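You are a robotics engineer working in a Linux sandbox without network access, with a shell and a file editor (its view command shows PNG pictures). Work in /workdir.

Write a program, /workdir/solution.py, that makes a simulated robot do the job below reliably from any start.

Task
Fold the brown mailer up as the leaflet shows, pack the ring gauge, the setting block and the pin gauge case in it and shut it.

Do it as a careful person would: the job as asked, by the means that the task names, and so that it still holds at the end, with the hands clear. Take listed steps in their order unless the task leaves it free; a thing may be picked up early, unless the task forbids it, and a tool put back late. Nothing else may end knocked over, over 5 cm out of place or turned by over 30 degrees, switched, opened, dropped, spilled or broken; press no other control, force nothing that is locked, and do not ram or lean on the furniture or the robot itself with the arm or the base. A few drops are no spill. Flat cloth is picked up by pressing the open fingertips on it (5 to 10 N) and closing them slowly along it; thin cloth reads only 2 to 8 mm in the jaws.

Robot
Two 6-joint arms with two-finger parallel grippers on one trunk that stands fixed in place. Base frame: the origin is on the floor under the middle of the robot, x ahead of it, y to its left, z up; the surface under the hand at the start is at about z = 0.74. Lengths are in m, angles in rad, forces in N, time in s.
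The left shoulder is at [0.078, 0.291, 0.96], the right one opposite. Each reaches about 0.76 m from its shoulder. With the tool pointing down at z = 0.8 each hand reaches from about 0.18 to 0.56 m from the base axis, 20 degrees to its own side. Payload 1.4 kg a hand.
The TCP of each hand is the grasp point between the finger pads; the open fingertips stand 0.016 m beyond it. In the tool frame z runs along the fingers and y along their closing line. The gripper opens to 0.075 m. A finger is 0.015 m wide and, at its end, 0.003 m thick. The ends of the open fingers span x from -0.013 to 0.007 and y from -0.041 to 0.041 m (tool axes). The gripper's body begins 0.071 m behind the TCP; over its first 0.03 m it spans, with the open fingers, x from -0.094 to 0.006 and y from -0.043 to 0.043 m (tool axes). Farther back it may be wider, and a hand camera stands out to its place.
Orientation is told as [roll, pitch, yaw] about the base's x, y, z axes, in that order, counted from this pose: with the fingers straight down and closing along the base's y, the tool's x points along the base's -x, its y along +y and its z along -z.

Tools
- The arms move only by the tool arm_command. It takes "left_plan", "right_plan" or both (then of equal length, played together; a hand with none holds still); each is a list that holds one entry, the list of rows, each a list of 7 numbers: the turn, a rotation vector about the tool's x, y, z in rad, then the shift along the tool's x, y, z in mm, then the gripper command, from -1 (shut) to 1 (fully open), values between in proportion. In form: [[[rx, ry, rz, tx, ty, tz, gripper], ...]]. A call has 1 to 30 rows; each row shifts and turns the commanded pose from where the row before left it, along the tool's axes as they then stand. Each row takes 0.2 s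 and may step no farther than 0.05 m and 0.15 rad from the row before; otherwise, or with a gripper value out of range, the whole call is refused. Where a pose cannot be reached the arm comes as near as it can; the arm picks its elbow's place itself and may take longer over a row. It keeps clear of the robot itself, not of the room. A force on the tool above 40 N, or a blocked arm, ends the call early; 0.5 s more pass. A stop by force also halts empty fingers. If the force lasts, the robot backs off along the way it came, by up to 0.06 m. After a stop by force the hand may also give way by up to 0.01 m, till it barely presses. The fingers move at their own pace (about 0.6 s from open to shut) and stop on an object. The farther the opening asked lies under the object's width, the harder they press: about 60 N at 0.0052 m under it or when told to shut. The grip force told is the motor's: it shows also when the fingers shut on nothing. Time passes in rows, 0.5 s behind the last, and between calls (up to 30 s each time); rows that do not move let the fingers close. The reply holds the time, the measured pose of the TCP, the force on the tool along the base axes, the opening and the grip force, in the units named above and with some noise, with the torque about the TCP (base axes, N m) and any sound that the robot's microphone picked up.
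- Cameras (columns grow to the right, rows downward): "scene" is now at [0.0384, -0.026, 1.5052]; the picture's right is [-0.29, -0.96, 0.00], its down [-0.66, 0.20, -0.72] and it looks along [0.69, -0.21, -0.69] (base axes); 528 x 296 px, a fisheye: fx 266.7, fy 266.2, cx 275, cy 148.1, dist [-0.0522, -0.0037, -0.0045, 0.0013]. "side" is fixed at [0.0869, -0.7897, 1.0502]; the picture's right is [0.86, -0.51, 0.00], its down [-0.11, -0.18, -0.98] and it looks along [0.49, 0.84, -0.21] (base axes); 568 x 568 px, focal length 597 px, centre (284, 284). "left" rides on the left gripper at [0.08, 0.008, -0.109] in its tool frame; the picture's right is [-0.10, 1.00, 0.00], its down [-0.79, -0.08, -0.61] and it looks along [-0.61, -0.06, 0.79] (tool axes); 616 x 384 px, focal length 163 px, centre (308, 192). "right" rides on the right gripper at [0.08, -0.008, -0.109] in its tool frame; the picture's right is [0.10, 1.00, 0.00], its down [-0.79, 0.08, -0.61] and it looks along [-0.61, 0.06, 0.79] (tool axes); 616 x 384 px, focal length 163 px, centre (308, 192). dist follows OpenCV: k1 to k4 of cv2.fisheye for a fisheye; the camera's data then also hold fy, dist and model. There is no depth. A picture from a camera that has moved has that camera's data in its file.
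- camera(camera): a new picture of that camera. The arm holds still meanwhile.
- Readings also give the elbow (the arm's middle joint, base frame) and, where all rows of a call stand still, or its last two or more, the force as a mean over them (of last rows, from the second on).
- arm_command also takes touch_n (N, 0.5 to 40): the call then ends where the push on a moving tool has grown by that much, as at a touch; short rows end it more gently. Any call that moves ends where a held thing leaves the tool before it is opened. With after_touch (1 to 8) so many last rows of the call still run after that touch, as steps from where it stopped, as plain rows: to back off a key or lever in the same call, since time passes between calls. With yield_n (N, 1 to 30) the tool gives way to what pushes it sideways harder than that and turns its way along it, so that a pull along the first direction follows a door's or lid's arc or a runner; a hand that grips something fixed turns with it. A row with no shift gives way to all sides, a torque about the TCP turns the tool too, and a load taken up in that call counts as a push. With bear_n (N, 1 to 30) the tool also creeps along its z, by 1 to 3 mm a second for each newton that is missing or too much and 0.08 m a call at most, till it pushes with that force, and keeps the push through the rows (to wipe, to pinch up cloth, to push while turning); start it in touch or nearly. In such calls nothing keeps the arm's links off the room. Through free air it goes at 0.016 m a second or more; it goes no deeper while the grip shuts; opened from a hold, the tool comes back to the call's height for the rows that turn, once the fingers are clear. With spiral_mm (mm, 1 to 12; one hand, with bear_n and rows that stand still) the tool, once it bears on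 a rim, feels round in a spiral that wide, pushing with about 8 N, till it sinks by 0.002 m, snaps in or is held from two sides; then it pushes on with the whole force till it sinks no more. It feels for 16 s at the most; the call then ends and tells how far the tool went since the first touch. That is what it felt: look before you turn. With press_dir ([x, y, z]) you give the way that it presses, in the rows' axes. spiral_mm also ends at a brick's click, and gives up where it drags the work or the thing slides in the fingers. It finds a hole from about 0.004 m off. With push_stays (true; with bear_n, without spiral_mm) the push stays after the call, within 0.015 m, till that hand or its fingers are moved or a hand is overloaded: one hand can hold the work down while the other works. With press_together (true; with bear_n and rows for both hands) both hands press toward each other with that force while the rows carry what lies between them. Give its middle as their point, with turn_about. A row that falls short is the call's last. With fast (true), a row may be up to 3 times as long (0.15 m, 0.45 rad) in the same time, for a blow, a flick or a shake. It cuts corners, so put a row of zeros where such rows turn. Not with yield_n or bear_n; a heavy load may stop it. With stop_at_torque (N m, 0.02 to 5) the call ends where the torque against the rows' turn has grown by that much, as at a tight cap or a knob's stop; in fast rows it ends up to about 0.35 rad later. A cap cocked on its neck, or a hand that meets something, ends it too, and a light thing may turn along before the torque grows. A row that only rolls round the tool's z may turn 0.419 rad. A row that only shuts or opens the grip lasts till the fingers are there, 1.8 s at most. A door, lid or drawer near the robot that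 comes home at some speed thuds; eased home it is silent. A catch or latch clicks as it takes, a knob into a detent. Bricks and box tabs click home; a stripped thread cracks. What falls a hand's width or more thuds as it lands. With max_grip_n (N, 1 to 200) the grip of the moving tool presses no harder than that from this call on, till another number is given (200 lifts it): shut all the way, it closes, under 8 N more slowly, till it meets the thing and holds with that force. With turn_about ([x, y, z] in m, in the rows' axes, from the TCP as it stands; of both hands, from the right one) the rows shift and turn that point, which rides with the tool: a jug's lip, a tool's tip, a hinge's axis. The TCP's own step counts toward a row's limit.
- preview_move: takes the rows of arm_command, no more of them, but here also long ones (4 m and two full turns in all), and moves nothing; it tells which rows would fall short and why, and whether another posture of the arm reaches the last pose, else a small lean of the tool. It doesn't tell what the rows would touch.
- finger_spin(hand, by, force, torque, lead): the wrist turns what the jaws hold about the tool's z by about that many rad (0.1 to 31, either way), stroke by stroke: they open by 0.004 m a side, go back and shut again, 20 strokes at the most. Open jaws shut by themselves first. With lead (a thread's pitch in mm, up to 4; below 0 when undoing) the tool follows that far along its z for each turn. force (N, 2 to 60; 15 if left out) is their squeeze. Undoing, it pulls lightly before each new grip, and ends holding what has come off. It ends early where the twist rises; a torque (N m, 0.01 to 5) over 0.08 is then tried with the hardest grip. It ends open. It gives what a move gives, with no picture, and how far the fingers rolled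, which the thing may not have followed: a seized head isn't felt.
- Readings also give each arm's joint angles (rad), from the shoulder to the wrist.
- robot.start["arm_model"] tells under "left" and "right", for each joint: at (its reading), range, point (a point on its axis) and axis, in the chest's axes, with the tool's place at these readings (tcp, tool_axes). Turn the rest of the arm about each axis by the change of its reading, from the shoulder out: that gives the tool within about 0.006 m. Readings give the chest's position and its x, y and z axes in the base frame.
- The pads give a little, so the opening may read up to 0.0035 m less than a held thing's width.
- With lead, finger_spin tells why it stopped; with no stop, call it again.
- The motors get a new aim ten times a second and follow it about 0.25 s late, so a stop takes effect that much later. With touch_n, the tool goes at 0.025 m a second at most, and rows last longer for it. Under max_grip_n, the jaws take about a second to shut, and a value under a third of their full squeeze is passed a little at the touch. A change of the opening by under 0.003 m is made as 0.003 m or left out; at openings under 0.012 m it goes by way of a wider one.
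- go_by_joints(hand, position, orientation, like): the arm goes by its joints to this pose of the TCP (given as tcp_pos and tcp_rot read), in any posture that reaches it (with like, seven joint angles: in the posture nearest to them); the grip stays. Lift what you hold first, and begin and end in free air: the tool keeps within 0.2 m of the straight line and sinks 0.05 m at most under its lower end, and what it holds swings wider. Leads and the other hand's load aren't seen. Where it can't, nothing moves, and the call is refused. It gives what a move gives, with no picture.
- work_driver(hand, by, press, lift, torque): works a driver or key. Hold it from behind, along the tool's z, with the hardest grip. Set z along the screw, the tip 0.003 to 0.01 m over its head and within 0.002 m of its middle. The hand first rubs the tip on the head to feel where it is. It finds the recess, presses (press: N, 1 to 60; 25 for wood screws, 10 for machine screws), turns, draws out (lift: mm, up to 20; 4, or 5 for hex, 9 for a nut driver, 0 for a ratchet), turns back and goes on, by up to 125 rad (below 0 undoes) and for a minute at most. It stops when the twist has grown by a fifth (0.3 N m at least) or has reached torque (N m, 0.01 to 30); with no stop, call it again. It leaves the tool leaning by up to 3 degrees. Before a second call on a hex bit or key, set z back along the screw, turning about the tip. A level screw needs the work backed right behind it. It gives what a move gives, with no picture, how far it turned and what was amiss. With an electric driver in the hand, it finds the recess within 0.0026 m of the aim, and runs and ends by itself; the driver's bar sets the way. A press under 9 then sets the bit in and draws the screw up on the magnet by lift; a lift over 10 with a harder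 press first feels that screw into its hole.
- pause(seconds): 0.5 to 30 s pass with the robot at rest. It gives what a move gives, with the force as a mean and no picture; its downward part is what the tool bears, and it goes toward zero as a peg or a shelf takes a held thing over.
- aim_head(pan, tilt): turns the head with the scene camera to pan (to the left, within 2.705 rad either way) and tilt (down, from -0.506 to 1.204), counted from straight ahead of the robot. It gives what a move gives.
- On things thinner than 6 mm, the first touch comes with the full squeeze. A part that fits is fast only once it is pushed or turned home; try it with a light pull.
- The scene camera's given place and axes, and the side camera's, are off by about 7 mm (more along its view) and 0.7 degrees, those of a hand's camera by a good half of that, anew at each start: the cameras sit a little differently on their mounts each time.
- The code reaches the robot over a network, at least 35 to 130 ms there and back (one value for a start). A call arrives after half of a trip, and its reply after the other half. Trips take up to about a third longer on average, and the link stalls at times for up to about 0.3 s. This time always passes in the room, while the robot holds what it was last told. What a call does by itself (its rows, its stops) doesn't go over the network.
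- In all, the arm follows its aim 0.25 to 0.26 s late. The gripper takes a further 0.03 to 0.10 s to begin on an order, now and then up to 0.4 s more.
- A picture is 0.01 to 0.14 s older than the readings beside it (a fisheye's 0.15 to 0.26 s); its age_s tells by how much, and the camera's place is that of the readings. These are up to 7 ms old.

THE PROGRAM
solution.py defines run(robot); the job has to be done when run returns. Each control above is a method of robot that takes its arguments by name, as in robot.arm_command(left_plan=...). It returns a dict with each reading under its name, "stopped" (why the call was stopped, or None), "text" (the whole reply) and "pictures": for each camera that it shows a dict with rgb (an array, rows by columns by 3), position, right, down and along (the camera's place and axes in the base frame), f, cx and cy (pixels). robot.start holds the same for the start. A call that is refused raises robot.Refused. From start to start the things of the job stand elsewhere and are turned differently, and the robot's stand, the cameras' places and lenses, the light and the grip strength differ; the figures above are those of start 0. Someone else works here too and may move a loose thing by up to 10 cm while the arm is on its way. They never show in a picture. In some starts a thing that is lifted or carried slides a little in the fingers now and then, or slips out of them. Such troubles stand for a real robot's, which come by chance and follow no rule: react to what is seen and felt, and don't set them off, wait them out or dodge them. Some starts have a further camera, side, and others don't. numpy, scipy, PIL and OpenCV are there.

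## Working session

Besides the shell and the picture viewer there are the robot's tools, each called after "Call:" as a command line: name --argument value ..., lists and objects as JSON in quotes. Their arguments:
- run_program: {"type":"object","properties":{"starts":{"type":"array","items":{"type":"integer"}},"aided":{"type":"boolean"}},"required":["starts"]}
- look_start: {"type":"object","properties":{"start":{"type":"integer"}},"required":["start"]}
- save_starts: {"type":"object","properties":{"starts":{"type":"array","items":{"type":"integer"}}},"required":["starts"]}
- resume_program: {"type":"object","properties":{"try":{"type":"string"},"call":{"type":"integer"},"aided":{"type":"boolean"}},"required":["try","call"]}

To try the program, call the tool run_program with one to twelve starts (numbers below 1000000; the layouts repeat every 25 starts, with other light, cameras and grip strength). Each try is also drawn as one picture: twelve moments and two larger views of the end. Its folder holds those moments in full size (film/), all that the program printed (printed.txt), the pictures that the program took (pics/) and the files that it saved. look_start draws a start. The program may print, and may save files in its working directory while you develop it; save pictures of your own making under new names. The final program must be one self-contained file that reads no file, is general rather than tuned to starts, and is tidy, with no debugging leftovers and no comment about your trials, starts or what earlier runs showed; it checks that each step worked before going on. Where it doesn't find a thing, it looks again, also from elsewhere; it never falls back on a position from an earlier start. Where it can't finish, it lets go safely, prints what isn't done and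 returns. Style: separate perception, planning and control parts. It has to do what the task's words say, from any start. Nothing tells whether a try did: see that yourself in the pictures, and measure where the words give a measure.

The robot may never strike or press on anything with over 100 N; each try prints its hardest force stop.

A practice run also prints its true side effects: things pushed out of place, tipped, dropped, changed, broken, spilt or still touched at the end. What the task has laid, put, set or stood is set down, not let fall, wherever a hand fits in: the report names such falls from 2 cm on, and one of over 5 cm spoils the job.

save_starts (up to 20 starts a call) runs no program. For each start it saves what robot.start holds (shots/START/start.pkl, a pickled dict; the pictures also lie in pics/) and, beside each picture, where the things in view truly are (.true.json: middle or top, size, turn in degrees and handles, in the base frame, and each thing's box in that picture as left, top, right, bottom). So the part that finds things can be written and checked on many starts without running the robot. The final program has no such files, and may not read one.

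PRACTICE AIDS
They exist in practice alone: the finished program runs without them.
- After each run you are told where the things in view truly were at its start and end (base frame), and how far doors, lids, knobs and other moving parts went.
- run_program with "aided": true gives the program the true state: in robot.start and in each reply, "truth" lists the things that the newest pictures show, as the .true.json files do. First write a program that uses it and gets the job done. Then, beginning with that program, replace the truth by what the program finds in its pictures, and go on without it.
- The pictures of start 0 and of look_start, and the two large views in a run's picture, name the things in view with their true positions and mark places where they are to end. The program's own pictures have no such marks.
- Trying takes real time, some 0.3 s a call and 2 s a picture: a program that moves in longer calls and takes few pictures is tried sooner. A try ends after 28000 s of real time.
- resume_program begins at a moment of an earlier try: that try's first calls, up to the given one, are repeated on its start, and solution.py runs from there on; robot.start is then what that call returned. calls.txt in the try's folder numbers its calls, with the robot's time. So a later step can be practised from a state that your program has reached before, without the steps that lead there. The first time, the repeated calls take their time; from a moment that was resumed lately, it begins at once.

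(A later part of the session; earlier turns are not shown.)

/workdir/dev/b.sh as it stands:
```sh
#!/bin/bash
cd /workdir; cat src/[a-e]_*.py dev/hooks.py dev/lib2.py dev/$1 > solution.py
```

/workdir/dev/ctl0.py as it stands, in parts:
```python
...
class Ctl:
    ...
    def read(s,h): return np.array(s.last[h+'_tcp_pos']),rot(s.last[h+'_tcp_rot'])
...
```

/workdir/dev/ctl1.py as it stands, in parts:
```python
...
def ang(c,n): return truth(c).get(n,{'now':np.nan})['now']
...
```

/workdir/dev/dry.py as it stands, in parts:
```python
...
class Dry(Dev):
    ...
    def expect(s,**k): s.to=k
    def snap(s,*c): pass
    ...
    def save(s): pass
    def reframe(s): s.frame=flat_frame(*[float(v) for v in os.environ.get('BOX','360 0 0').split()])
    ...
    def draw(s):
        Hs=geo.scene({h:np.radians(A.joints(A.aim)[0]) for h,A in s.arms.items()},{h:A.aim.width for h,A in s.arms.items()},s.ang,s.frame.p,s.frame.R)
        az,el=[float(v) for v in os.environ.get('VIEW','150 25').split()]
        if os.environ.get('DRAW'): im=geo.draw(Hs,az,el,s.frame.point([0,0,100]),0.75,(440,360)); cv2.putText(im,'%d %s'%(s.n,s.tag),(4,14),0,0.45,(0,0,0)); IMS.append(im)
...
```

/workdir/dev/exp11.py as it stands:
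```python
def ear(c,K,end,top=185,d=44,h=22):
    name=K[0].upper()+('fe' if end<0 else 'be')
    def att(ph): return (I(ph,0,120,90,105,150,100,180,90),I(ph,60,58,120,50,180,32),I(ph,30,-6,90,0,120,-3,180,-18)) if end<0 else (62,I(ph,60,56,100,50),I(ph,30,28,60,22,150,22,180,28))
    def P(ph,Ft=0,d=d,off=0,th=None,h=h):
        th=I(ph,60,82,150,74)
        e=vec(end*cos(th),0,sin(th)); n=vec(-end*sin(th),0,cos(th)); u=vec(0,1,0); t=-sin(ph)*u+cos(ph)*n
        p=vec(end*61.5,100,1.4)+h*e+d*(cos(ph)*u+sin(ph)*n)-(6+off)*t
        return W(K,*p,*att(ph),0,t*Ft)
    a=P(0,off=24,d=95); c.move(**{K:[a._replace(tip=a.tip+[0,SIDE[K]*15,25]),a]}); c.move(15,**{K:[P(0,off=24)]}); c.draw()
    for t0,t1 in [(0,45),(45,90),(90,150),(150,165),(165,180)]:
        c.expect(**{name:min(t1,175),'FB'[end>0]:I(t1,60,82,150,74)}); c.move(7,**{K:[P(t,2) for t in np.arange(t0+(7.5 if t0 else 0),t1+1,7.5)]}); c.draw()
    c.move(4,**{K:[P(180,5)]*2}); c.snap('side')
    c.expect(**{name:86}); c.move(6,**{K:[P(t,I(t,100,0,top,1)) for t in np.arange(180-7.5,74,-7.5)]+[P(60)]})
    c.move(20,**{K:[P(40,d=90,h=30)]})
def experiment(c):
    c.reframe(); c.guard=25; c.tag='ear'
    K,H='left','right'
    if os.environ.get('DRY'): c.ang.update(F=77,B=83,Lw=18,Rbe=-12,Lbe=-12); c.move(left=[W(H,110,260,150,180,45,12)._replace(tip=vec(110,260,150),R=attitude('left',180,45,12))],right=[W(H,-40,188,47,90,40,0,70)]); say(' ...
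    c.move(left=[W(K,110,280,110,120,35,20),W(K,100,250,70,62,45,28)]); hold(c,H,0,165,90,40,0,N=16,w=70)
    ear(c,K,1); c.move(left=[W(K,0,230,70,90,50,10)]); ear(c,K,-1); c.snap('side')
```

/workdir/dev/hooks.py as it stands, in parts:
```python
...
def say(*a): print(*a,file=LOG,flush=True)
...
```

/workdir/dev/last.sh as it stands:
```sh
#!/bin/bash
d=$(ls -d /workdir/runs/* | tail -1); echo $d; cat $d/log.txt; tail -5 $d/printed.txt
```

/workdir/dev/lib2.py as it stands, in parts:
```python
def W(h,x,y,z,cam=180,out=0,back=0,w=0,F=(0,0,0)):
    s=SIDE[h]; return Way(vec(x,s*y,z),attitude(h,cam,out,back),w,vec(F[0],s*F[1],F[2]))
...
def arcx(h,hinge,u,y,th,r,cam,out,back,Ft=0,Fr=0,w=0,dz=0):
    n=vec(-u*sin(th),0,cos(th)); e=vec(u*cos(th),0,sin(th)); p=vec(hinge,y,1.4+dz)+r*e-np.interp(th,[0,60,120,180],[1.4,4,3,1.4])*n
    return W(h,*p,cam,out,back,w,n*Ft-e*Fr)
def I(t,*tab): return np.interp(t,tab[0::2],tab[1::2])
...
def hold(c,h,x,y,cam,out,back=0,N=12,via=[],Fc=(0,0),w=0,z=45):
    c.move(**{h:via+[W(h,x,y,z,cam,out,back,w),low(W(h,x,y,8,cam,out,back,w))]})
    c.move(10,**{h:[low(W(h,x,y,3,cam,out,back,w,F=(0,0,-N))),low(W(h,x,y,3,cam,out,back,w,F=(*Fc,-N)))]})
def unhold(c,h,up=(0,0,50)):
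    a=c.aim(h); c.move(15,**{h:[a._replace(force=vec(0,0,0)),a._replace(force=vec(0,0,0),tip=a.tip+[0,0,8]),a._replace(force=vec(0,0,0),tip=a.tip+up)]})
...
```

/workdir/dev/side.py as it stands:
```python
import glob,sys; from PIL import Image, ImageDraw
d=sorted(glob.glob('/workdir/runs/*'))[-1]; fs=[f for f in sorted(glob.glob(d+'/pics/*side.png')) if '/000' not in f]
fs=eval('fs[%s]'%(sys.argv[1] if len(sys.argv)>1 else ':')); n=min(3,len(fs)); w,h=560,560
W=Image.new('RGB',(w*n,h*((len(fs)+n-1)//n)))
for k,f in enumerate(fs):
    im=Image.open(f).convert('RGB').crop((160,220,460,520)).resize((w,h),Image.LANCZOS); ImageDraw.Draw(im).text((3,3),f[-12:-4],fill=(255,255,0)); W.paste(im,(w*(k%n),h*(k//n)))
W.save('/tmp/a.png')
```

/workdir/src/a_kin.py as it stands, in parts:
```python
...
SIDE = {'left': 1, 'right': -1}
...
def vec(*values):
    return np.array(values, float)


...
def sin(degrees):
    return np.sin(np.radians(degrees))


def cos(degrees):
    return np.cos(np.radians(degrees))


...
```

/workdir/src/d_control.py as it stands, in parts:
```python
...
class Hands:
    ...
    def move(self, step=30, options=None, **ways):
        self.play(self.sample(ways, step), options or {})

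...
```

View /tmp/a.png

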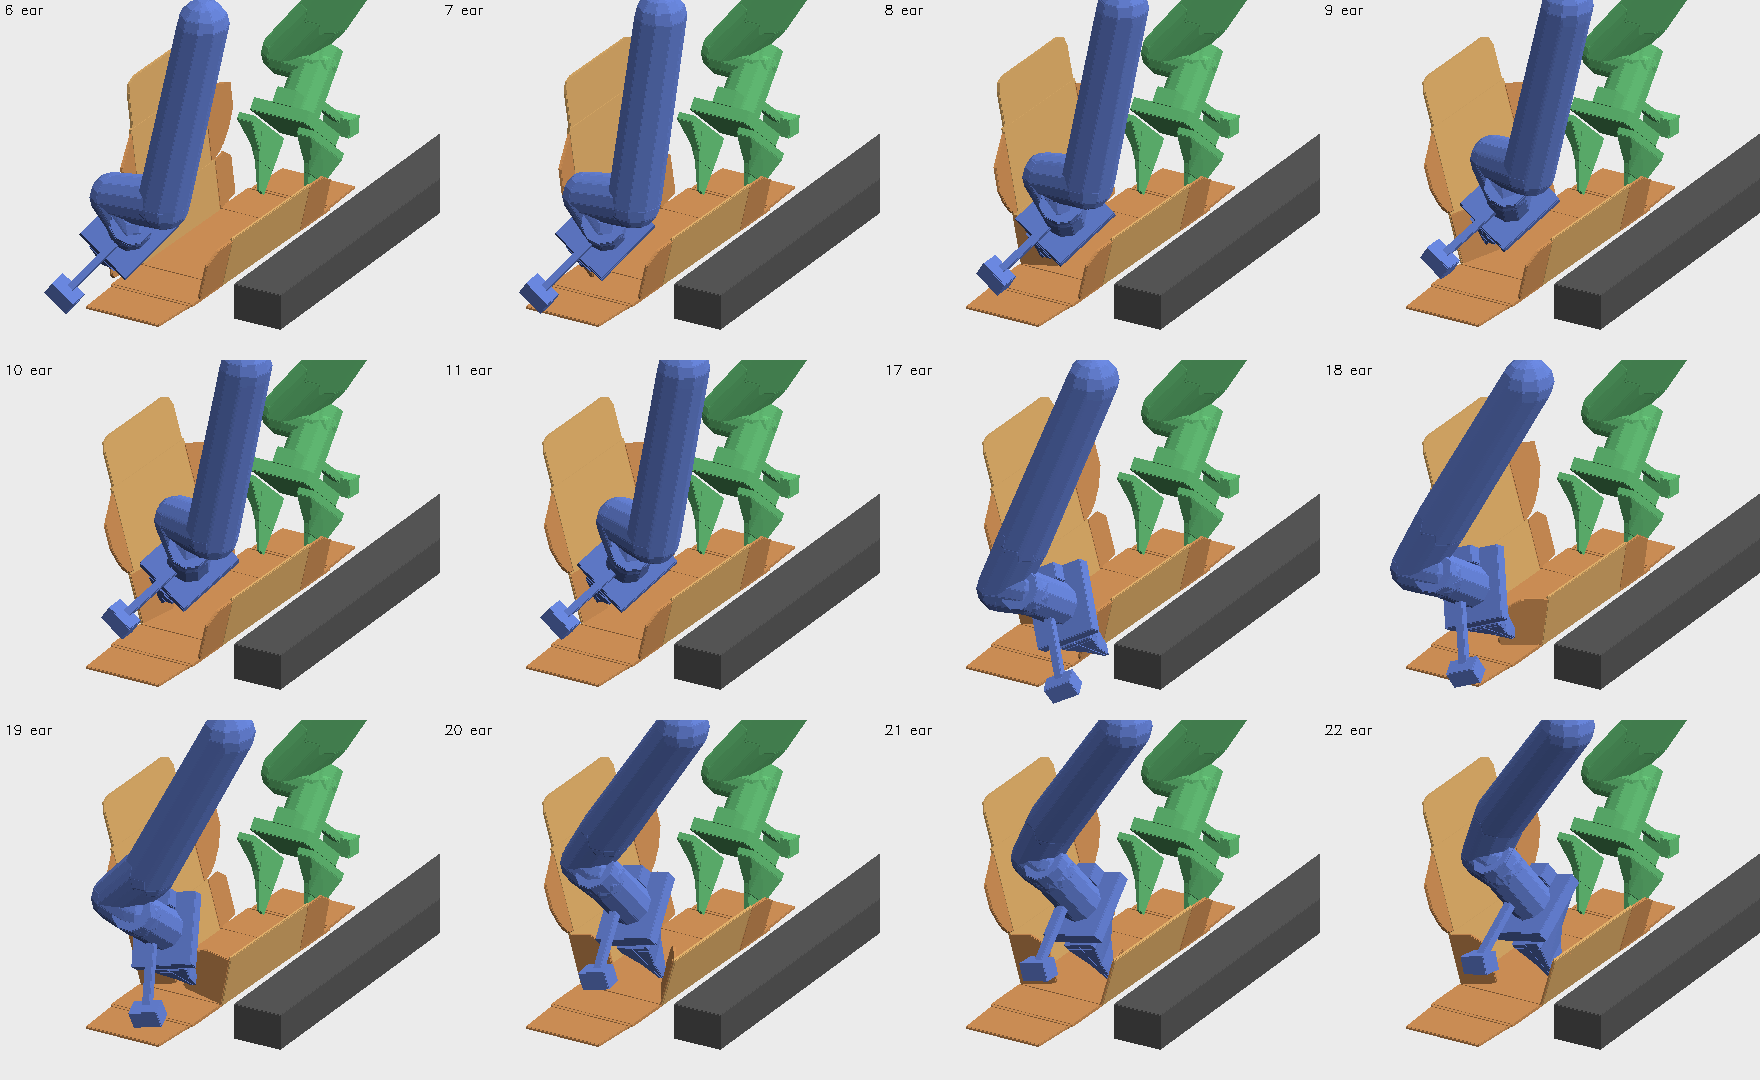

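```bash
cd /workdir/dev; python3 - <<'EOF'
s=open('exp11.py').read()
a=s.index("    def att(ph)"); b=s.index("    def P(ph")
s=s[:a]+"    def att(ph): return (I(ph,0,90,90,100,150,100,180,90),I(ph,90,50,120,48,180,32),I(ph,0,5,90,2,120,-3,180,-18)) if end<0 else (I(ph,0,80,70,62),50,I(ph,0,0,70,22,150,22,180,28))\n"+s[b:]
s=s.replace("W(K,100,250,70,62,45,28)","W(K,100,250,70,80,45,5)")
open('exp11.py','w').write(s)
EOF
./b.sh exp11.py; BOX="369 4 -1" python3 dry.py 2>&1 | tail -32 | cut -c1-220
```

```text
---
6 ear [4]: Lbe l 1@3(-21 -8 -18); Lw l -1@3(-84 -21 -51)
7 ear [10]: Lbe l -1@3(-26 -7 -15); Lw l -1@0(-82 -15 -49)
8 ear [6]: Lbe l -1@0(-23 7 -12)
18 ear [10]: Lfe l 0@9(-27 6 -12)
19 ear [6]: Lfe l 1@0(-27 6 -12)
```

```bash
cd /workdir/dev; python3 - <<'EOF'
s=open('exp11.py').read()
a=s.index("    def att(ph)"); b=s.index("    def P(ph")
s=s[:a]+"    def att(ph): return (I(ph,30,65,100,100,150,100,180,90),I(ph,90,55,120,48,180,32),I(ph,0,8,90,2,120,-3,180,-18)) if end<0 else (I(ph,30,130,80,85,110,62),I(ph,90,56,120,50),I(ph,0,0,60,15,150,22,180,28))\n"+s[b:]
s=s.replace("W(K,100,250,70,80,45,5)","W(K,100,250,70,130,50,0)").replace("W(K,110,280,110,120,35,20),","")
open('exp11.py','w').write(s)
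EOF
./b.sh exp11.py; BOX="369 4 -1" python3 dry.py 2>&1 | tail -32 | cut -c1-220
```

```text
---
7 ear [12]: Lbe l 4@7(-9 -7 -12); Lw l -1@9(-89 -22 -54)
8 ear [12]: Lbe l 4@3(-27 -6 -12); Lw l -1@0(-92 7 -55)
16 ear [6]: ik l -9@4(-13 12 155 18 35 -127); beam l 26@5(-94 -43 -88); ik-cmd l -1@3; beam-cmd l 22@5(-94 -43 -88)
17 ear [4]: beam l 26@3(-94 -43 -88); beam-cmd l 21@3(-94 -43 -88)
19 ear [12]: Lfe l 7@3(-30 6 -12)
```

```bash
cd /workdir/dev; python3 - <<'EOF'
s=open('exp11.py').read()
a=s.index("    def att(ph)"); b=s.index("    def P(ph")
s=s[:a]+"    def att(ph): return (I(ph,0,253,45,240,90,240,135,100,180,90),I(ph,0,36,60,42,135,45,180,32),I(ph,0,7,40,16,90,16,112,24,135,0,180,-18)) if end<0 else (I(ph,90,195,135,62),I(ph,40,58,60,54,150,50),I(ph,0,30,30,34,90,34,135,22,150,22,180,28))\n"+s[b:]
s=s.replace("W(K,100,250,70,130,50,0)","W(K,100,270,100,195,50,25)").replace("W(K,0,230,70,90,50,10)","W(K,20,230,70,90,50,10),W(K,-20,240,90,200,40,15)")
s=s.replace("(90,150),(150,165),(165,180)","(90,135),(135,165),(165,180)")
s=s.replace("np.arange(180-7.5,74,-7.5)]+[P(60)]})","np.arange(180-7.5,74,-7.5)]+[P(60,att0=140)]})").replace("[P(t,I(t,100,0,top,1)) for","[P(t,I(t,100,0,top,1),att0=max(t,140)) for").replace("P(40,d=90,h=30)","P(50,d=90,h=30,att0=140)")
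s=s.replace("th=None,h=h):","att0=None,h=h):").replace("*att(ph)","*att(att0 or ph)")
open('exp11.py','w').write(s)
EOF
./b.sh exp11.py; BOX="369 4 -1" python3 dry.py 2>&1 | tail -32 | cut -c1-220
```

```text
---
6 ear [4]: Lbe l -0@3(5 -8 -12)
7 ear [10]: Lbe l -1@0(5 -8 -12)
9 ear [36]: Lw l 2@13(-92 23 -55)
24 ear [21]: Lfe l 3@9(-27 -6 -12)
```

Call:
resume_program --try "042_start2" --call 58 --aided true

```text
start 2: the program ran to its end; ended at 221 s after 29 calls; force stops 0; side effects: mailer right side is still touched; picture: runs/050_start2/film.png
truly, at the start (base frame, m): brown mailer middle [0.389, 0.031, 0.741], turned -88.0 degrees; ring gauge middle [0.727, 0.368, 0.748], turned -105.0 degrees; brown mailer inside top [0.393, 0.031, 0.743], turned -88.0 degrees; setting block middle [0.535, 0.274, 0.748], turned 149.0 degrees; pin gauge case middle [0.511, -0.377, 0.748], turned -105.0 degrees; brown mailer right front ear middle [0.297, -0.1, 0.741], turned to -0.0 degrees (shut 90.0, open 0.0); brown mailer front wall middle [0.292, 0.027, 0.741], turned to 0.0 degrees (shut 90.0, open 0.0); brown mailer right outer wall middle [0.394, -0.109, 0.741], turned to -0.0 degrees (shut 90.0, open 0.0); brown mailer right wall top middle [0.396, -0.149, 0.741], turned to 0.0 degrees (shut 90.0, open 0.0); brown mailer right inner wall middle [0.397, -0.188, 0.741], turned to 0.0 degrees (shut 90.0, open 0.0); brown mailer right back ear middle [0.491, -0.093, 0.741], turned to 0.0 degrees (shut 90.0, open 0.0); brown mailer left front ear middle [0.288, 0.155, 0.741], turned to -0.0 degrees (shut 90.0, open 0.0); brown mailer back wall middle [0.488, 0.034, 0.741], turned to -0.0 degrees (shut 90.0, open 0.0); brown mailer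 left inner wall middle [0.382, 0.25, 0.741], turned to 0.0 degrees (shut 90.0, open 0.0); brown mailer left outer wall middle [0.385, 0.171, 0.741], turned to 0.0 degrees (shut 90.0, open 0.0); brown mailer left wall top middle [0.383, 0.211, 0.741], turned to 0.0 degrees (shut 90.0, open 0.0)
truly, at the end (base frame, m): brown mailer middle [0.368, 0.005, 0.742], turned -91.0 degrees; ring gauge middle [0.727, 0.368, 0.748], turned -105.0 degrees; brown mailer inside top [0.372, 0.004, 0.743], turned -91.0 degrees; setting block middle [0.535, 0.274, 0.748], turned 149.0 degrees; brown mailer right wall top middle [0.364, -0.175, 0.741], turned to 1.1 degrees (shut 90.0, open 0.0); brown mailer right outer wall middle [0.365, -0.135, 0.741], turned to -0.1 degrees (shut 90.0, open 0.0); brown mailer right inner wall middle [0.363, -0.215, 0.742], turned to 0.4 degrees (shut 90.0, open 0.0); brown mailer left wall top middle [0.373, 0.184, 0.742], turned to 0.3 degrees (shut 90.0, open 0.0); brown mailer left outer wall middle [0.372, 0.144, 0.742], turned to 0.0 degrees (shut 90.0, open 0.0); brown mailer left inner wall middle [0.374, 0.224, 0.742], turned to 0.2 degrees (shut 90.0, open 0.0); brown mailer left front ear middle [0.32, 0.102, 0.785], turned to 97.0 degrees (shut 90.0, open 0.0); brown mailer right front ear middle [0.287, -0.121, 0.772], turned to -5.1 degrees (shut 90.0, open 0.0); brown mailer left back ear middle [0.424, 0.101, 0.785], turned to 94.3 degrees (shut 90.0, open 0.0); brown mailer right back ear middle [0.446, -0.125, 0.771], turned to -7.6 degrees (shut 90.0, open 0.0); brown mailer left lid wing middle [0.485, 0.119, 0.864], turned to 22.0 degrees (shut 90.0, open 0.0); brown mailer right lid wing middle [0.489, -0.118, 0.859],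 turned to -1.1 degrees (shut 90.0, open 0.0)
truly, parts that move: brown mailer right front ear turns from 90 (shut) to 0 (open) degrees: -0 at the start, -5.5 to -0 on the way, -5.1 at the end; brown mailer front wall turns from 90 (shut) to 0 (open) degrees: 0 at the start, 0 to 86.7 on the way, 65.2 at the end; brown mailer right outer wall turns from 90 (shut) to 0 (open) degrees: -0 at the start, -0.2 to 0.3 on the way, -0.1 at the end; brown mailer right wall top turns from 90 (shut) to 0 (open) degrees: 0 at the start, -0.5 to 1.1 on the way, 1.1 at the end; brown mailer right inner wall turns from 90 (shut) to 0 (open) degrees: 0 at the start, 0 to 0.5 on the way, 0.4 at the end; brown mailer right back ear turns from 90 (shut) to 0 (open) degrees: 0 at the start, -11.5 to 0 on the way, -7.6 at the end; brown mailer left front ear turns from 90 (shut) to 0 (open) degrees: -0 at the start, -5.5 to 172 on the way, 97 at the end; brown mailer back wall turns from 90 (shut) to 0 (open) degrees: -0 at the start, -0 to 90.2 on the way, 62.2 at the end
```

```bash
cd /workdir/dev; ./last.sh | cut -c1-200; python3 side.py
```

```text
/workdir/runs/050_start2
        box (368 4 -2) z0 t0 F=77 B=83 Lbe=-12 Lw=18 Rfe=-6 Rbe=-12 Rw=-1
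restored /workdir/runs/042_start2/states.pkl 58
#59 159s ear | l (100 270 100) err(-1 -1 1) F(4 3 -1) w0.0
        box (368 4 -2) z0 t0 F=77 Rfe=-6 Rbe=-12 Lbe=-12 Rw=-1 Lw=18
#60 160s ear | r (0 -165 12) err(-4 -1 -2) F(1 0 1) w70.2
        box (368 4 -2) z0 t0 F=77 B=83 Rfe=-6 Rbe=-12 Lbe=-12 Rw=-1 Lw=18
#61 162s ear | r (0 -165 7) err(-8 -6 -5) F(-3 -2 22) w70.0
        box (368 4 -2) z0 t0 F=77 B=83 Rfe=-6 Rbe=-12 Rt=1 Lbe=-12 Rw=-1 Lw=18
#62 164s ear | l (94 195 19) err(-2 -2 -3) F(-1 0 0) w0.0
        box (368 4 -2) z1 t0 Lfe=-6 Rfe=-6 Rbe=-12 Rt=1 Lbe=-12 Rw=-1 Lw=18
#63 165s ear | l (94 144 19) err(1 2 -2) F(0 1 0) w0.0
        box (368 4 -2) z1 t0 B=83 Rfe=-5 Rbe=-12 Rt=1 Lbe=-11 Rw=-1 Lw=18
#64 168s ear | l (38 135 27) err(-2 -1 2) F(0 2 -3) w0.0
        box (368 4 -1) z1 t0 B=90 Lfe=-5 Rfe=-5 Rbe=-12 Rt=1 Lbe=50 Lw=18
#65 170s ear | l (22 106 31) err(-2 -3 3) F(1 2 -3) w0.0
        box (368 4 -1) z0 t0 B=83 Lfe=-5 Rfe=-5 Rbe=-12 Rt=1 Lbe=94 Lw=18
#66 176s ear | l (29 78 32) err(6 -3 7) F(0 0 0) w0.0
        box (368 4 -1) z1 t0 F=77 B=70 Lfe=-5 Rfe=-5 Rbe=-12 Rt=1 Lbe=126 Lw=22
#67 178s ear | l (33 73 32) err(2 -2 1) F(0 1 1) w0.0
        box (368 4 -1) z1 t0 F=77 B=70 Lfe=-5 Rfe=-5 Rbe=-12 Rt=1 Lbe=129 Lw=22
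#68 179s ear | l (51 59 27) err(6 0 3) F(-2 1 2) w0.0
        box (368 4 -1) z1 t0 B=67 Lfe=-5 Rfe=-5 Rbe=-12 Rt=1 Lbe=164 Lid=1 Lw=22
#69 180s ear | l (62 56 24) err(7 1 2) F(-3 4 5) w0.0
        box (368 4 -1) z1 t0 B=52 Lfe=-5 Rfe=-5 Rbe=-6 Rt=1 Lbe=172 Lw=22
#70 181s ear | l (62 56 24) err(12 4 5) F(-3 1 2) w0.0
        box (369 4 -2) z1 t0 B=48 Lfe=-5 Rfe=-5 Rbe=-5 Rt=1 Lbe=172 Lw=22
#71 pic side
#72 186s ear | l (30 127 28) err(3 -1 3) F(-2 -1 2) w0.0
        box (369 4 -2) z1 t0 B=60 Lfe=-5 Rfe=-5 Rbe=-8 Rt=1 Lbe=94 Lw=22
#73 187s ear | l (1 162 40) err(-2 -1 1) F(1 -1 -1) w0.0
        box (369 4 -2) z1 t0 Lfe=-5 Rfe=-5 Rbe=-8 Rt=1 Lbe=94 Rw=-1 Lw=22
#74 192s ear | l (-20 240 90) err(-1 -1 1) F(2 1 -1) w0.0
        box (369 4 -2) z1 t0 F=77 Lfe=-5 Rfe=-5 Rbe=-8 Rt=1 Lbe=94 Rw=-1
#75 195s ear | l (-94 195 19) err(-4 -2 -1) F(0 1 2) w0.0
#76 196s ear | l (-94 144 19) err(0 -1 1) F(1 0 -1) w0.0
#77 199s ear | l (-38 135 27) err(0 -2 0) F(-4 1 2) w0.0
        box (369 4 -2) z1 t0 F=87 Lfe=41 Rfe=-5 Rbe=-8 Rt=1 Lbe=94 Rw=-1
#78 201s ear | l (-22 106 31) err(2 -3 1) F(0 3 0) w0.0
        box (369 4 -2) z1 t0 F=81 B=62 Lfe=96 Rfe=-5 Rbe=-8 Rt=1 Lbe=94
#79 207s ear | l (-27 82 32) err(-2 -5 4) F(-1 0 -2) w0.0
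        box (369 4 -2) z1 t0 F=74 B=62 Lfe=125 Rfe=-5 Rbe=-8 Rt=1 Lbe=94
#80 210s ear | l (-33 73 32) err(-5 -4 0) F(-1 0 1) w0.0
        box (369 4 -2) z1 t0 F=72 B=62 Lfe=138 Rfe=-5 Rbe=-8 Rt=1 Lbe=94
#81 212s ear | l (-51 59 27) err(-6 1 -2) F(-2 1 0) w0.0
        box (369 4 -2) z1 t0 F=69 B=62 Lfe=165 Rfe=-5 Rbe=-8 Rt=1 Lbe=94
#82 214s ear | l (-62 56 24) err(-2 2 -1) F(-1 1 1) w0.0
        box (369 4 -2) z1 t0 F=65 B=62 Lfe=172 Rfe=-5 Rbe=-8 Rt=1 Lbe=94
#83 215s ear | l (-62 56 24) err(-8 2 -1) F(2 0 1) w0.0
        box (368 4 -1) z0 t0 F=52 B=62 Lfe=172 Rfe=-5 Rbe=-8 Rt=1 Lbe=94
#84 pic side
#85 220s ear | l (-30 127 28) err(-2 -1 1) F(2 -1 -2) w0.0
        box (368 5 -1) z1 t0 F=65 Lfe=97 Rfe=-5 Rbe=-8 Rt=1 Lbe=94 Lw=22
#86 221s ear | l (-1 162 40) err(0 0 0) F(1 0 0) w0.0
        box (368 5 -1) z1 t0 Lfe=97 Rfe=-5 Rbe=-8 Rt=1 Lbe=94 Rw=-1 Lw=22
#87 pic side
```

```bash
cd /workdir/dev; cat > exp12.py <<'EOF'
def ear(c,K,end,top=178,d=44,h=22):
    name=K[0].upper()+('fe' if end<0 else 'be'); c.tag='ear'
    def att(ph): return (I(ph,0,253,45,240,90,240,135,100,180,90),I(ph,0,36,60,42,135,45,180,32),I(ph,0,7,40,16,90,16,112,24,135,0,180,-18)) if end<0 else (I(ph,90,195,135,62),I(ph,40,58,60,54,150,50),I(ph,0,30,30,34,90,34,110,38,135,24,150,22,180,28))
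    def P(ph,Ft=0,d=d,off=0,att0=None,h=h):
        th=I(ph,60,80,150,72)
        e=vec(end*cos(th),0,sin(th)); n=vec(-end*sin(th),0,cos(th)); u=vec(0,1,0); t=-sin(ph)*u+cos(ph)*n
        p=vec(end*61.5,100,1.4)+h*e+d*(cos(ph)*u+sin(ph)*n)-(6+off)*t
        return W(K,*p,*att(att0 or ph),0,t*Ft)
    a=P(0,off=26,d=95); c.move(**{K:[a._replace(tip=a.tip+[0,SIDE[K]*15,25]),a]}); c.move(15,**{K:[P(0,off=26)]}); c.draw()
    for t0,t1 in [(0,90),(90,top)]:
        c.expect(**{name:min(t1,172),'FB'[end>0]:I(t1,60,82,150,74)}); c.move(7,**{K:[P(t,2) for t in np.linspace(t0,t1,13)[t0>0:]]}); c.draw()
    c.expect(**{name:92}); c.move(6,**{K:[P(t,I(t,100,0,top,1),att0=max(t,140)) for t in np.arange(170,74,-7.5)]+[P(60,att0=140)]})
    c.move(20,**{K:[P(50,d=90,h=30,att0=140)]})
def up_back(c,K):
    c.tag='upback'
    def B(t,y=132,Ft=0): return arcx(K,61.5,1,y,t,140,180,50,0,Ft)
    c.move(**{K:[W(K,70,240,70,185,50,15),B(45,210),B(45)]}); c.expect(B=92); c.move(8,**{K:[B(60),B(75),B(95,Ft=1)]}); c.expect(B=85); c.move(5,**{K:[B(72)]}); c.move(**{K:[B(70,210)]})
def up_front(c,K):
    c.tag='upfront'
    def F(t,y=70,Ft=0,r=58): return arcx(K,-61.5,-1,y,t,r,250,25,9,Ft)
    c.move(**{K:[W(K,-50,200,100,245,30,10),F(48,90,r=110),F(48)]}); c.expect(F=92); c.move(6,**{K:[F(70),F(97,Ft=1.5)]}); c.expect(F=85); c.move(4,**{K:[F(70)]}); c.move(**{K:[F(66,r=100),W(K,-60,180,100,240,30,10),W(K,-20,220,100,200,20,5)]})
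def G(H,z,w,Fz=0,x=5): return W(H,x,99,z,180,0,28,w,(0,0,-Fz))
def lock(c,H):
    c.tag='lock'; c.move(5,**{H:[G(H,6,36),G(H,22,36)]}); c.move(3,**{H:[G(H,22,8)]}); c.move(3,dict(max_grip_n=6),**{H:[G(H,22,0)]*6}); c.snap(H)
    c.expect(F=90,B=90); c.move(3,**{H:[G(H,14,0,3),G(H,6,0,8),G(H,6,0,14)]}); c.move(3,dict(max_grip_n=200),**{H:[G(H,6,0,14)]*4}); c.snap('side')
def experiment(c):
    c.reframe(); c.guard=25
    K,H='right','left'
    if os.environ.get('DRY'): c.ang.update(F=65,B=62,Lw=22,Rbe=-8,Lbe=94,Lfe=97); c.move(left=[W(H,0,162,40,100,45,0)],right=[W(K,0,165,7,90,40,0,70)]); say('---')
    unhold(c,K); c.reframe(); c.move(left=[W(H,0,150,100,100,40,5),G(H,100,36)],right=[W(K,40,250,80,150,45,10),W(K,100,270,100,195,50,25)])
    c.move(left=[G(H,14,36)]); c.move(8,left=[G(H,6,36,14)])
    ear(c,K,1); c.move(right=[W(K,20,230,70,90,50,10),W(K,-20,240,90,200,40,15)]); ear(c,K,-1); c.move(right=[W(K,0,230,70,120,50,5)])
    up_back(c,K); up_front(c,K); lock(c,H)
EOF
./b.sh exp12.py; BOX="369 4 -1" python3 dry.py 2>&1 | tail -32 | cut -c1-220
```

```text
---
5  [5]: Lfe l 1@4(6 -4 -71)
7 ear [4]: Rbe r 4@3(-2 8 -12)
8 ear [16]: Lfe l 1@0(6 -4 -71); Rbe r 3@1(-2 8 -12)
9 ear [42]: Lfe l 1@0(6 -4 -71)
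10 ear [18]: Lfe l 1@0(6 -4 -71)
14 ear [4]: Rfe r 7@3(4 10 -22)
15 ear [16]: Lfe l 1@0(6 -4 -71); Rfe r 6@0(4 10 -22)
16 ear [53]: Lfe l 1@17(6 -4 -71)
17 ear [21]: Lfe l 1@0(6 -4 -71); Rfe r 6@9(-27 6 -12)
21 upback [17]: Lid l 3@16(-92 -30 -55); Lfe l 1@0(6 -4 -71); Lw l -1@14(-89 39 -71); Rw r -1@14(5 8 -12)
22 upback [12]: Lid l 4@0(-92 -30 -55); Lfe l 1@0(6 -4 -71); Lw l -1@4(-92 28 -63); Rw r -1@1(3 1 -18)
24 upfront [19]: beam-cmd r 11@16(6 -43 -81); beam r 12@16(6 -43 -81)
25 upfront [9]: Lfe l 1@1(6 -4 -71); Lw l -1@0(-92 38 -55); F r -0@4(-23 7 -12); Rfe r 2@4(-23 7 -12)
26 upfront [7]: Lfe l 5@6(6 -4 -71); Lw l -1@0(-92 38 -55); F r 0@3(-23 7 -12); Rfe r 3@3(-23 7 -12)
28 lock [9]: Lfe l 5@0(6 -4 -71); Lw l -1@0(-92 38 -55)
29 lock [5]: Lfe l -1@4(7 -4 -38); Lbe l -1@4(-19 -4 -15); Lw l -0@0(-92 38 -55)
30 lock [7]: Lfe l -1@1(7 -5 -18); Lbe l -1@0(-24 -3 -18); Lw l 5@0(-94 43 -71)
31 lock [8]: Lfe l -1@7(7 -4 -33); Lbe l -1@7(-37 -2 -20); Lw l -1@4(-94 43 -74)
32 lock [4]: Lfe l -1@0(7 -4 -33); Lbe l -1@0(-37 -2 -20); Lw l -1@0(-92 23 -63)
```

```bash
cd /workdir/dev; python3 - <<'EOF'
s=open('exp12.py').read()
a=s.index("def up_front"); 
s=s[:a]+'''def up_front(c,K):
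    c.tag='upfront'
    def F(x,z,Ft=0,back=8): return W(K,x,60,z,95,22,back,0,(Ft,0,0))
    c.move(**{K:[W(K,20,230,110,140,40,10),W(K,-80,170,120,95,25,8),F(-112,95),F(-112,52)]}); c.expect(F=92); c.move(6,**{K:[F(-85,54,0.5),F(-62,56,1.5)]}); c.expect(F=80); c.move(4,**{K:[F(-86,56)]}); c.move(**{K:[F(-92,110)]})
def G(H,z,w,Fz=0,x=3): return W(H,x,98,z,180,0,28,w,(0,0,-Fz))
def lock(c,H):
    c.tag='lock'; c.move(**{H:[G(H,110,40,x=-30),G(H,80,40,x=-5)]}); c.move(12,**{H:[G(H,24,40)]}); c.move(4,**{H:[G(H,24,12)]}); c.move(3,dict(max_grip_n=6),**{H:[G(H,24,0)]*6}); c.snap(H)
    c.expect(F=90,B=90); c.move(3,**{H:[G(H,14,0,3),G(H,10,0,8),G(H,10,0,12)]}); c.move(3,dict(max_grip_n=200),**{H:[G(H,10,0,12)]*4}); c.snap('side')
def experiment(c):
    c.reframe(); c.guard=25
    K,H='right','left'
    if os.environ.get('DRY'): c.ang.update(F=65,B=62,Lw=22,Rbe=-8,Lbe=94,Lfe=97); c.move(left=[W(H,0,162,40,100,45,0)],right=[W(K,0,165,7,90,40,0,70)]); say('---')
    unhold(c,K); c.reframe(); c.move(left=[W(H,0,165,45,90,40,0,70)],right=[W(K,40,250,80,150,45,10),W(K,100,270,100,195,50,25)]); hold(c,H,0,165,90,40,0,N=16,w=70)
    ear(c,K,1); c.move(right=[W(K,20,230,70,90,50,10),W(K,-20,240,90,200,40,15)]); ear(c,K,-1); c.move(right=[W(K,0,230,70,120,50,5)])
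    up_back(c,K); up_front(c,K); lock(c,K)
'''
open('exp12.py','w').write(s)
EOF
./b.sh exp12.py; BOX="369 4 -1" python3 dry.py 2>&1 | tail -32 | cut -c1-220
```

```text
---
7 ear [4]: Rbe r 4@3(-2 8 -12)
8 ear [16]: Lw l 2@15(-88 58 -64); Rbe r 3@1(-2 8 -12)
9 ear [42]: Lw l 2@0(-88 58 -64)
14 ear [4]: Rfe r 7@3(4 10 -22)
15 ear [16]: Rfe r 6@0(4 10 -22)
17 ear [21]: Rfe r 6@9(-27 6 -12)
21 upback [17]: Lw l -1@12(-92 45 -63); Rw r -1@14(5 8 -12)
22 upback [12]: Lw l -1@11(-92 51 -60); Rw r -1@1(3 1 -18)
25 upfront [9]: Lw l -1@0(-92 51 -60); F r 5@8(5 -8 -12)
26 upfront [7]: Lw l -1@0(-92 51 -60); F r 5@0(5 -8 -12)
30 lock [4]: Rfe r 4@3(7 -6 -45); Rbe r 4@3(-33 -6 -15)
31 lock [7]: Rfe r -1@1(-3 0 -28); Rbe r -1@1(-23 0 -12)
32 lock [8]: Lw l -1@7(-88 39 -64); Rfe r -1@0(-3 0 -23); Rbe r -1@6(-20 0 -18)
33 lock [4]: Rfe r -1@0(-14 0 -25); Rbe r -1@0(-23 0 -24)
```

```bash
cd /workdir/dev; sed -i 's/W(H,0,165,45,90,40,0,70)/W(H,-15,185,45,90,42,0,60)/; s/hold(c,H,0,165,90,40,0,N=16,w=70)/hold(c,H,-15,185,90,42,0,N=16,w=60)/' exp12.py; ./b.sh exp12.py; BOX="369 4 -1" python3 dry.py 2>&1 | grep "Lw l" | cut -c1-220
```

```text
(no output)
```

Call:
resume_program --try "050_start2" --call 86 --aided true

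```text
start 2: the program ran to its end; ended at 322 s after 36 calls; force stops 0; side effects: mailer is still touched; mailer right front ear is still touched; mailer right back ear is still touched; mailer left inner is still touched; picture: runs/051_start2/film.png
truly, at the start (base frame, m): brown mailer middle [0.389, 0.031, 0.741], turned -88.0 degrees; ring gauge middle [0.727, 0.368, 0.748], turned -105.0 degrees; brown mailer inside top [0.393, 0.031, 0.743], turned -88.0 degrees; setting block middle [0.535, 0.274, 0.748], turned 149.0 degrees; pin gauge case middle [0.511, -0.377, 0.748], turned -105.0 degrees; brown mailer right front ear middle [0.297, -0.1, 0.741], turned to -0.0 degrees (shut 90.0, open 0.0); brown mailer front wall middle [0.292, 0.027, 0.741], turned to 0.0 degrees (shut 90.0, open 0.0); brown mailer right outer wall middle [0.394, -0.109, 0.741], turned to -0.0 degrees (shut 90.0, open 0.0); brown mailer right wall top middle [0.396, -0.149, 0.741], turned to 0.0 degrees (shut 90.0, open 0.0); brown mailer right inner wall middle [0.397, -0.188, 0.741], turned to 0.0 degrees (shut 90.0, open 0.0); brown mailer right back ear middle [0.491, -0.093, 0.741], turned to 0.0 degrees (shut 90.0, open 0.0); brown mailer left front ear middle [0.288, 0.155, 0.741], turned to -0.0 degrees (shut 90.0, open 0.0); brown mailer back wall middle [0.488, 0.034, 0.741], turned to -0.0 degrees (shut 90.0, open 0.0); brown mailer left inner wall middle [0.382, 0.25, 0.741], turned to 0.0 degrees (shut 90.0, open 0.0); brown mailer left outer wall middle [0.385, 0.171, 0.741], turned to 0.0 degrees (shut 90.0, open 0.0); brown mailer left wall top middle [0.383, 0.211, 0.741], turned to 0.0 degrees (shut 90.0, open 0.0)
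truly, at the end (base frame, m): brown mailer middle [0.37, 0.004, 0.741], turned -91.0 degrees; ring gauge middle [0.727, 0.368, 0.748], turned -105.0 degrees; brown mailer inside top [0.374, 0.004, 0.743], turned -91.0 degrees; setting block middle [0.535, 0.274, 0.748], turned 149.0 degrees; pin gauge case middle [0.511, -0.377, 0.748], turned -105.0 degrees; brown mailer right front ear middle [0.335, -0.095, 0.776], turned to 90.5 degrees (shut 90.0, open 0.0); brown mailer left wall top middle [0.374, 0.184, 0.741], turned to -0.7 degrees (shut 90.0, open 0.0); brown mailer left inner wall middle [0.375, 0.223, 0.741], turned to 0.8 degrees (shut 90.0, open 0.0); brown mailer right outer wall middle [0.367, -0.136, 0.742], turned to 0.0 degrees (shut 90.0, open 0.0); brown mailer right back ear middle [0.403, -0.096, 0.778], turned to 90.7 degrees (shut 90.0, open 0.0); brown mailer left outer wall middle [0.373, 0.144, 0.741], turned to -0.0 degrees (shut 90.0, open 0.0); brown mailer right wall top middle [0.366, -0.176, 0.742], turned to 0.9 degrees (shut 90.0, open 0.0); brown mailer left front ear middle [0.339, 0.101, 0.776], turned to 96.9 degrees (shut 90.0, open 0.0); brown mailer front wall middle [0.31, 0.005, 0.778], turned to 92.2 degrees (shut 90.0, open 0.0); brown mailer left back ear middle [0.407, 0.101, 0.778], turned to 94.2 degrees (shut 90.0, open 0.0); brown mailer right inner wall middle [0.365, -0.215, 0.742], turned to 0.4 degrees (shut 90.0, open 0.0)
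truly, parts that move: brown mailer right front ear turns from 90 (shut) to 0 (open) degrees: -0 at the start, -5.5 to 172 on the way, 90.5 at the end; brown mailer front wall turns from 90 (shut) to 0 (open) degrees: 0 at the start, 0 to 92.2 on the way, 92.2 at the end; brown mailer right outer wall turns from 90 (shut) to 0 (open) degrees: -0 at the start, -0.2 to 0.3 on the way, 0 at the end; brown mailer right wall top turns from 90 (shut) to 0 (open) degrees: 0 at the start, -0.5 to 1.1 on the way, 0.9 at the end; brown mailer right inner wall turns from 90 (shut) to 0 (open) degrees: 0 at the start, 0 to 0.5 on the way, 0.4 at the end; brown mailer right back ear turns from 90 (shut) to 0 (open) degrees: 0 at the start, -11.5 to 172 on the way, 90.7 at the end; brown mailer left front ear turns from 90 (shut) to 0 (open) degrees: -0 at the start, -5.5 to 172 on the way, 96.9 at the end; brown mailer back wall turns from 90 (shut) to 0 (open) degrees: -0 at the start, -0 to 90.2 on the way, 84.4 at the end
```

```bash
cd /workdir/dev; ./last.sh | cut -c1-200; python3 side.py
```

```text
/workdir/runs/051_start2
        box (368 5 -1) z1 t0 Lfe=97 Lbe=94 Lw=22 Rfe=-5 Rbe=-8 Rt=1 Rw=-1
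restored /workdir/runs/050_start2/states.pkl 86
#87 224s  | r (-3 -166 57) err(2 0 3) F(3 0 -2) w70.2
        box (368 5 -1) z1 t0 Lfe=97 Rfe=-5 Rbe=-8 Rt=1 Lbe=94 Rw=-1 Lw=22
#88 228s  | l (-15 185 45) err(-2 0 0) F(2 0 0) w60.2 | r (100 -270 100) err(-2 1 -4) F(2 -1 0) w0.0
        box (368 5 -1) z1 t0 F=65 Lfe=97 Rbe=-8 Rt=1 Lbe=94 Rw=-1 Lw=22
#89 229s  | l (-15 185 13) err(-3 0 -1) F(0 -1 2) w60.2
#90 231s  | l (-15 185 8) err(-7 4 -4) F(-3 1 20) w59.8
#91 233s ear | r (97 -195 18) err(-3 1 -1) F(0 -2 2) w0.0
        box (368 5 -1) z1 t0 Lfe=97 Rfe=-5 Rbe=-8 Rt=1 Lbe=94 Rw=-1 Lw=22
#92 234s ear | r (97 -144 18) err(-2 -5 -3) F(0 -2 0) w0.0
        box (368 5 -1) z1 t0 B=62 Lfe=97 Li=1 Rfe=-5 Rbe=-10 Rt=1 Lbe=94 Rw=-1
#93 238s ear | r (23 -106 33) err(-4 2 2) F(0 -1 -2) w0.0
        box (368 5 -2) z1 t0 B=79 Lfe=97 Lt=-1 Li=1 Rfe=-5 Rbe=90 Rt=1 Lbe=94 Rw=-1
#94 245s ear | r (30 -79 33) err(5 5 7) F(0 -1 0) w0.0
        box (368 5 -2) z1 t0 F=65 B=69 Lfe=97 Lt=-1 Li=1 Rfe=-5 Rbe=129 Rt=1 Lbe=94 Rw=-1
#95 248s ear | r (61 -56 25) err(7 -1 4) F(-2 -3 2) w0.0
        box (368 5 -2) z1 t0 B=53 Lfe=97 Lt=-1 Li=1 Rfe=-5 Rbe=172 Rt=1 Lbe=94 Rw=-1
#96 252s ear | r (31 -127 29) err(0 -1 2) F(-1 0 3) w0.0
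        box (368 5 -2) z1 t0 B=59 Lfe=97 Lt=-1 Li=1 Rfe=-5 Rbe=90 Rt=1 Lbe=94 Rw=-1
#97 253s ear | r (3 -162 42) err(-4 -2 0) F(1 0 0) w0.0
        box (368 5 -2) z1 t0 F=65 Lfe=97 Lt=-1 Li=1 Rfe=-5 Rbe=90 Rt=1 Lbe=94 Rw=-1
#98 259s ear | r (-20 -240 90) err(-4 0 0) F(-1 0 0) w0.0
        box (368 5 -2) z1 t0 F=65 Lfe=97 Lt=-1 Li=1 Rfe=-5 Rbe=90 Rt=1 Lbe=94 Lw=22
#99 261s ear | r (-97 -195 18) err(-5 0 -1) F(0 -1 2) w0.0
#100 263s ear | r (-97 -144 18) err(-6 -1 -2) F(1 -1 1) w0.0
#101 267s ear | r (-23 -106 33) err(1 2 1) F(-1 -1 2) w0.0
        box (370 4 -1) z1 t0 F=82 B=59 Lfe=97 Lt=-1 Li=1 Rfe=92 Rbe=90 Rt=1 Lbe=94
#102 273s ear | r (-28 -82 33) err(-3 3 3) F(0 -1 -1) w0.0
        box (370 4 -1) z1 t0 F=76 B=59 Lfe=97 Lt=-1 Li=1 Rfe=123 Rbe=90 Rt=1 Lbe=94
#103 278s ear | r (-61 -56 25) err(-3 -3 0) F(2 0 0) w0.0
        box (370 4 -1) z1 t0 F=63 B=59 Lfe=97 Lt=-1 Li=1 Rfe=172 Rbe=90 Rt=1 Lbe=94
#104 283s ear | r (-31 -127 29) err(-3 -2 0) F(2 1 -2) w0.0
        box (370 4 -1) z1 t0 F=66 B=59 Lfe=97 Lt=-1 Li=1 Rfe=92 Rbe=90 Rt=1 Lbe=94
#105 284s ear | r (-3 -162 42) err(0 -1 0) F(-3 0 1) w0.0
        box (370 4 -1) z1 t0 F=66 Lfe=97 Lt=-1 Li=1 Rfe=92 Rbe=90 Rt=1 Lbe=94 Rw=-1
#106 286s ear | r (0 -230 70) err(1 -1 2) F(-1 0 -2) w0.0
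        box (370 4 -1) z1 t0 Lfe=97 Lt=-1 Li=1 Rfe=92 Rbe=90 Rt=1 Lbe=94 Rw=-1 Lw=22
#107 290s upback | r (163 -132 98) err(-2 1 -3) F(6 -1 0) w0.0
        box (370 4 -1) z1 t0 B=59 Lfe=97 Lt=-1 Li=1 Rbe=90 Rt=1 Lbe=94 Rw=-1
#108 294s upback | r (53 -132 141) err(1 0 -2) F(0 0 -1) w0.0
        box (370 4 -1) z1 t0 Lfe=97 Lt=-1 Li=1 Rfe=92 Rbe=90 Rt=1 Lbe=94 Lid=5 Rw=9 Lw=22
#109 297s upback | r (108 -132 133) err(0 -2 0) F(-5 1 0) w0.0
        box (370 4 -1) z1 t0 Lfe=97 Lt=-1 Li=1 Rbe=90 Rt=1 Lbe=94 Lid=1 Rw=2 Lw=22
#110 298s upback | r (113 -210 132) err(0 -3 0) F(-6 3 -1) w0.0
        box (370 4 -1) z1 t0 F=66 Lfe=97 Lt=-1 Li=1 Rbe=90 Rt=1 Lbe=94 Rw=2 Lw=22
#111 304s upfront | r (-112 -60 52) err(-3 -2 -2) F(0 0 1) w0.0
        box (370 4 -1) z1 t0 F=66 B=85 Lfe=97 Lt=-1 Li=1 Rfe=92 Rbe=90 Rt=1 Lbe=94 Lw=22
#112 306s upfront | r (-62 -60 56) err(2 1 1) F(-3 -1 0) w0.0
        box (370 4 -1) z1 t0 F=92 B=84 Lfe=97 Lt=-1 Li=1 Rfe=92 Rbe=90 Rt=1 Lbe=94 Rw=2
#113 308s upfront | r (-86 -60 56) err(0 0 0) F(1 0 0) w0.0
        box (370 4 -1) z1 t0 F=83 B=84 Lfe=97 Lt=-1 Li=1 Rfe=92 Rbe=90 Rt=1 Lbe=94 Lw=22
#114 309s upfront | r (-92 -60 110) err(0 1 3) F(0 0 -2) w0.0
        box (370 4 -1) z1 t0 F=83 Lfe=97 Lt=-1 Li=1 Rfe=92 Rbe=90 Lbe=94 Lid=1 Rw=2 Lw=22
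#115 313s lock | r (-5 -98 80) err(1 0 -1) F(-3 -1 1) w39.9
        box (370 4 -1) z1 t0 F=83 Lfe=97 Lt=-1 Li=1 Rfe=91 Rbe=90 Rt=1 Lbe=94 Lid=1 Rw=2
#116 314s lock | r (3 -98 24) err(-3 -3 -3) F(0 0 2) w39.9
        box (370 4 -1) z1 t0 F=83 B=84 Lfe=97 Lt=-1 Li=1 Rfe=91 Rbe=90 Rt=1 Lbe=94
#117 316s lock | r (3 -98 24) err(-3 -3 -4) F(-1 0 1) w12.1
#118 318s lock | r (3 -98 24) err(-3 -3 -4) F(-1 0 3) w2.6
        box (370 4 -1) z0 t0 F=83 B=84 Lfe=97 Lt=-1 Li=1 Rfe=91 Rbe=91 Rt=1 Lbe=94
#119 pic right
#120 320s lock | r (3 -98 10) err(-5 -4 -7) F(1 1 11) w3.1
        box (370 4 -1) z0 t0 F=92 Lfe=97 Lt=-1 Li=1 Rfe=90 Rbe=91 Rt=1 Lbe=94
#121 322s lock | r (3 -98 10) err(-5 -4 -7) F(1 1 14) w2.2
#122 pic side
```

```bash
cd /workdir/dev; python3 - <<'EOF'
import glob; from PIL import Image
d=sorted(glob.glob('/workdir/runs/*'))[-1]
a=Image.open(sorted(glob.glob(d+'/pics/*right.png'))[-1]).convert('RGB').crop((158,60,458,384)).resize((600,648),Image.LANCZOS)
b=Image.open(sorted(glob.glob(d+'/pics/*side.png'))[-1]).convert('RGB').crop((190,250,430,490)).resize((648,648),Image.LANCZOS)
W=Image.new('RGB',(1248,648)); W.paste(a,(0,0)); W.paste(b,(600,0)); W.save('/tmp/a.png')
EOF
```

```text
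(no output)
```

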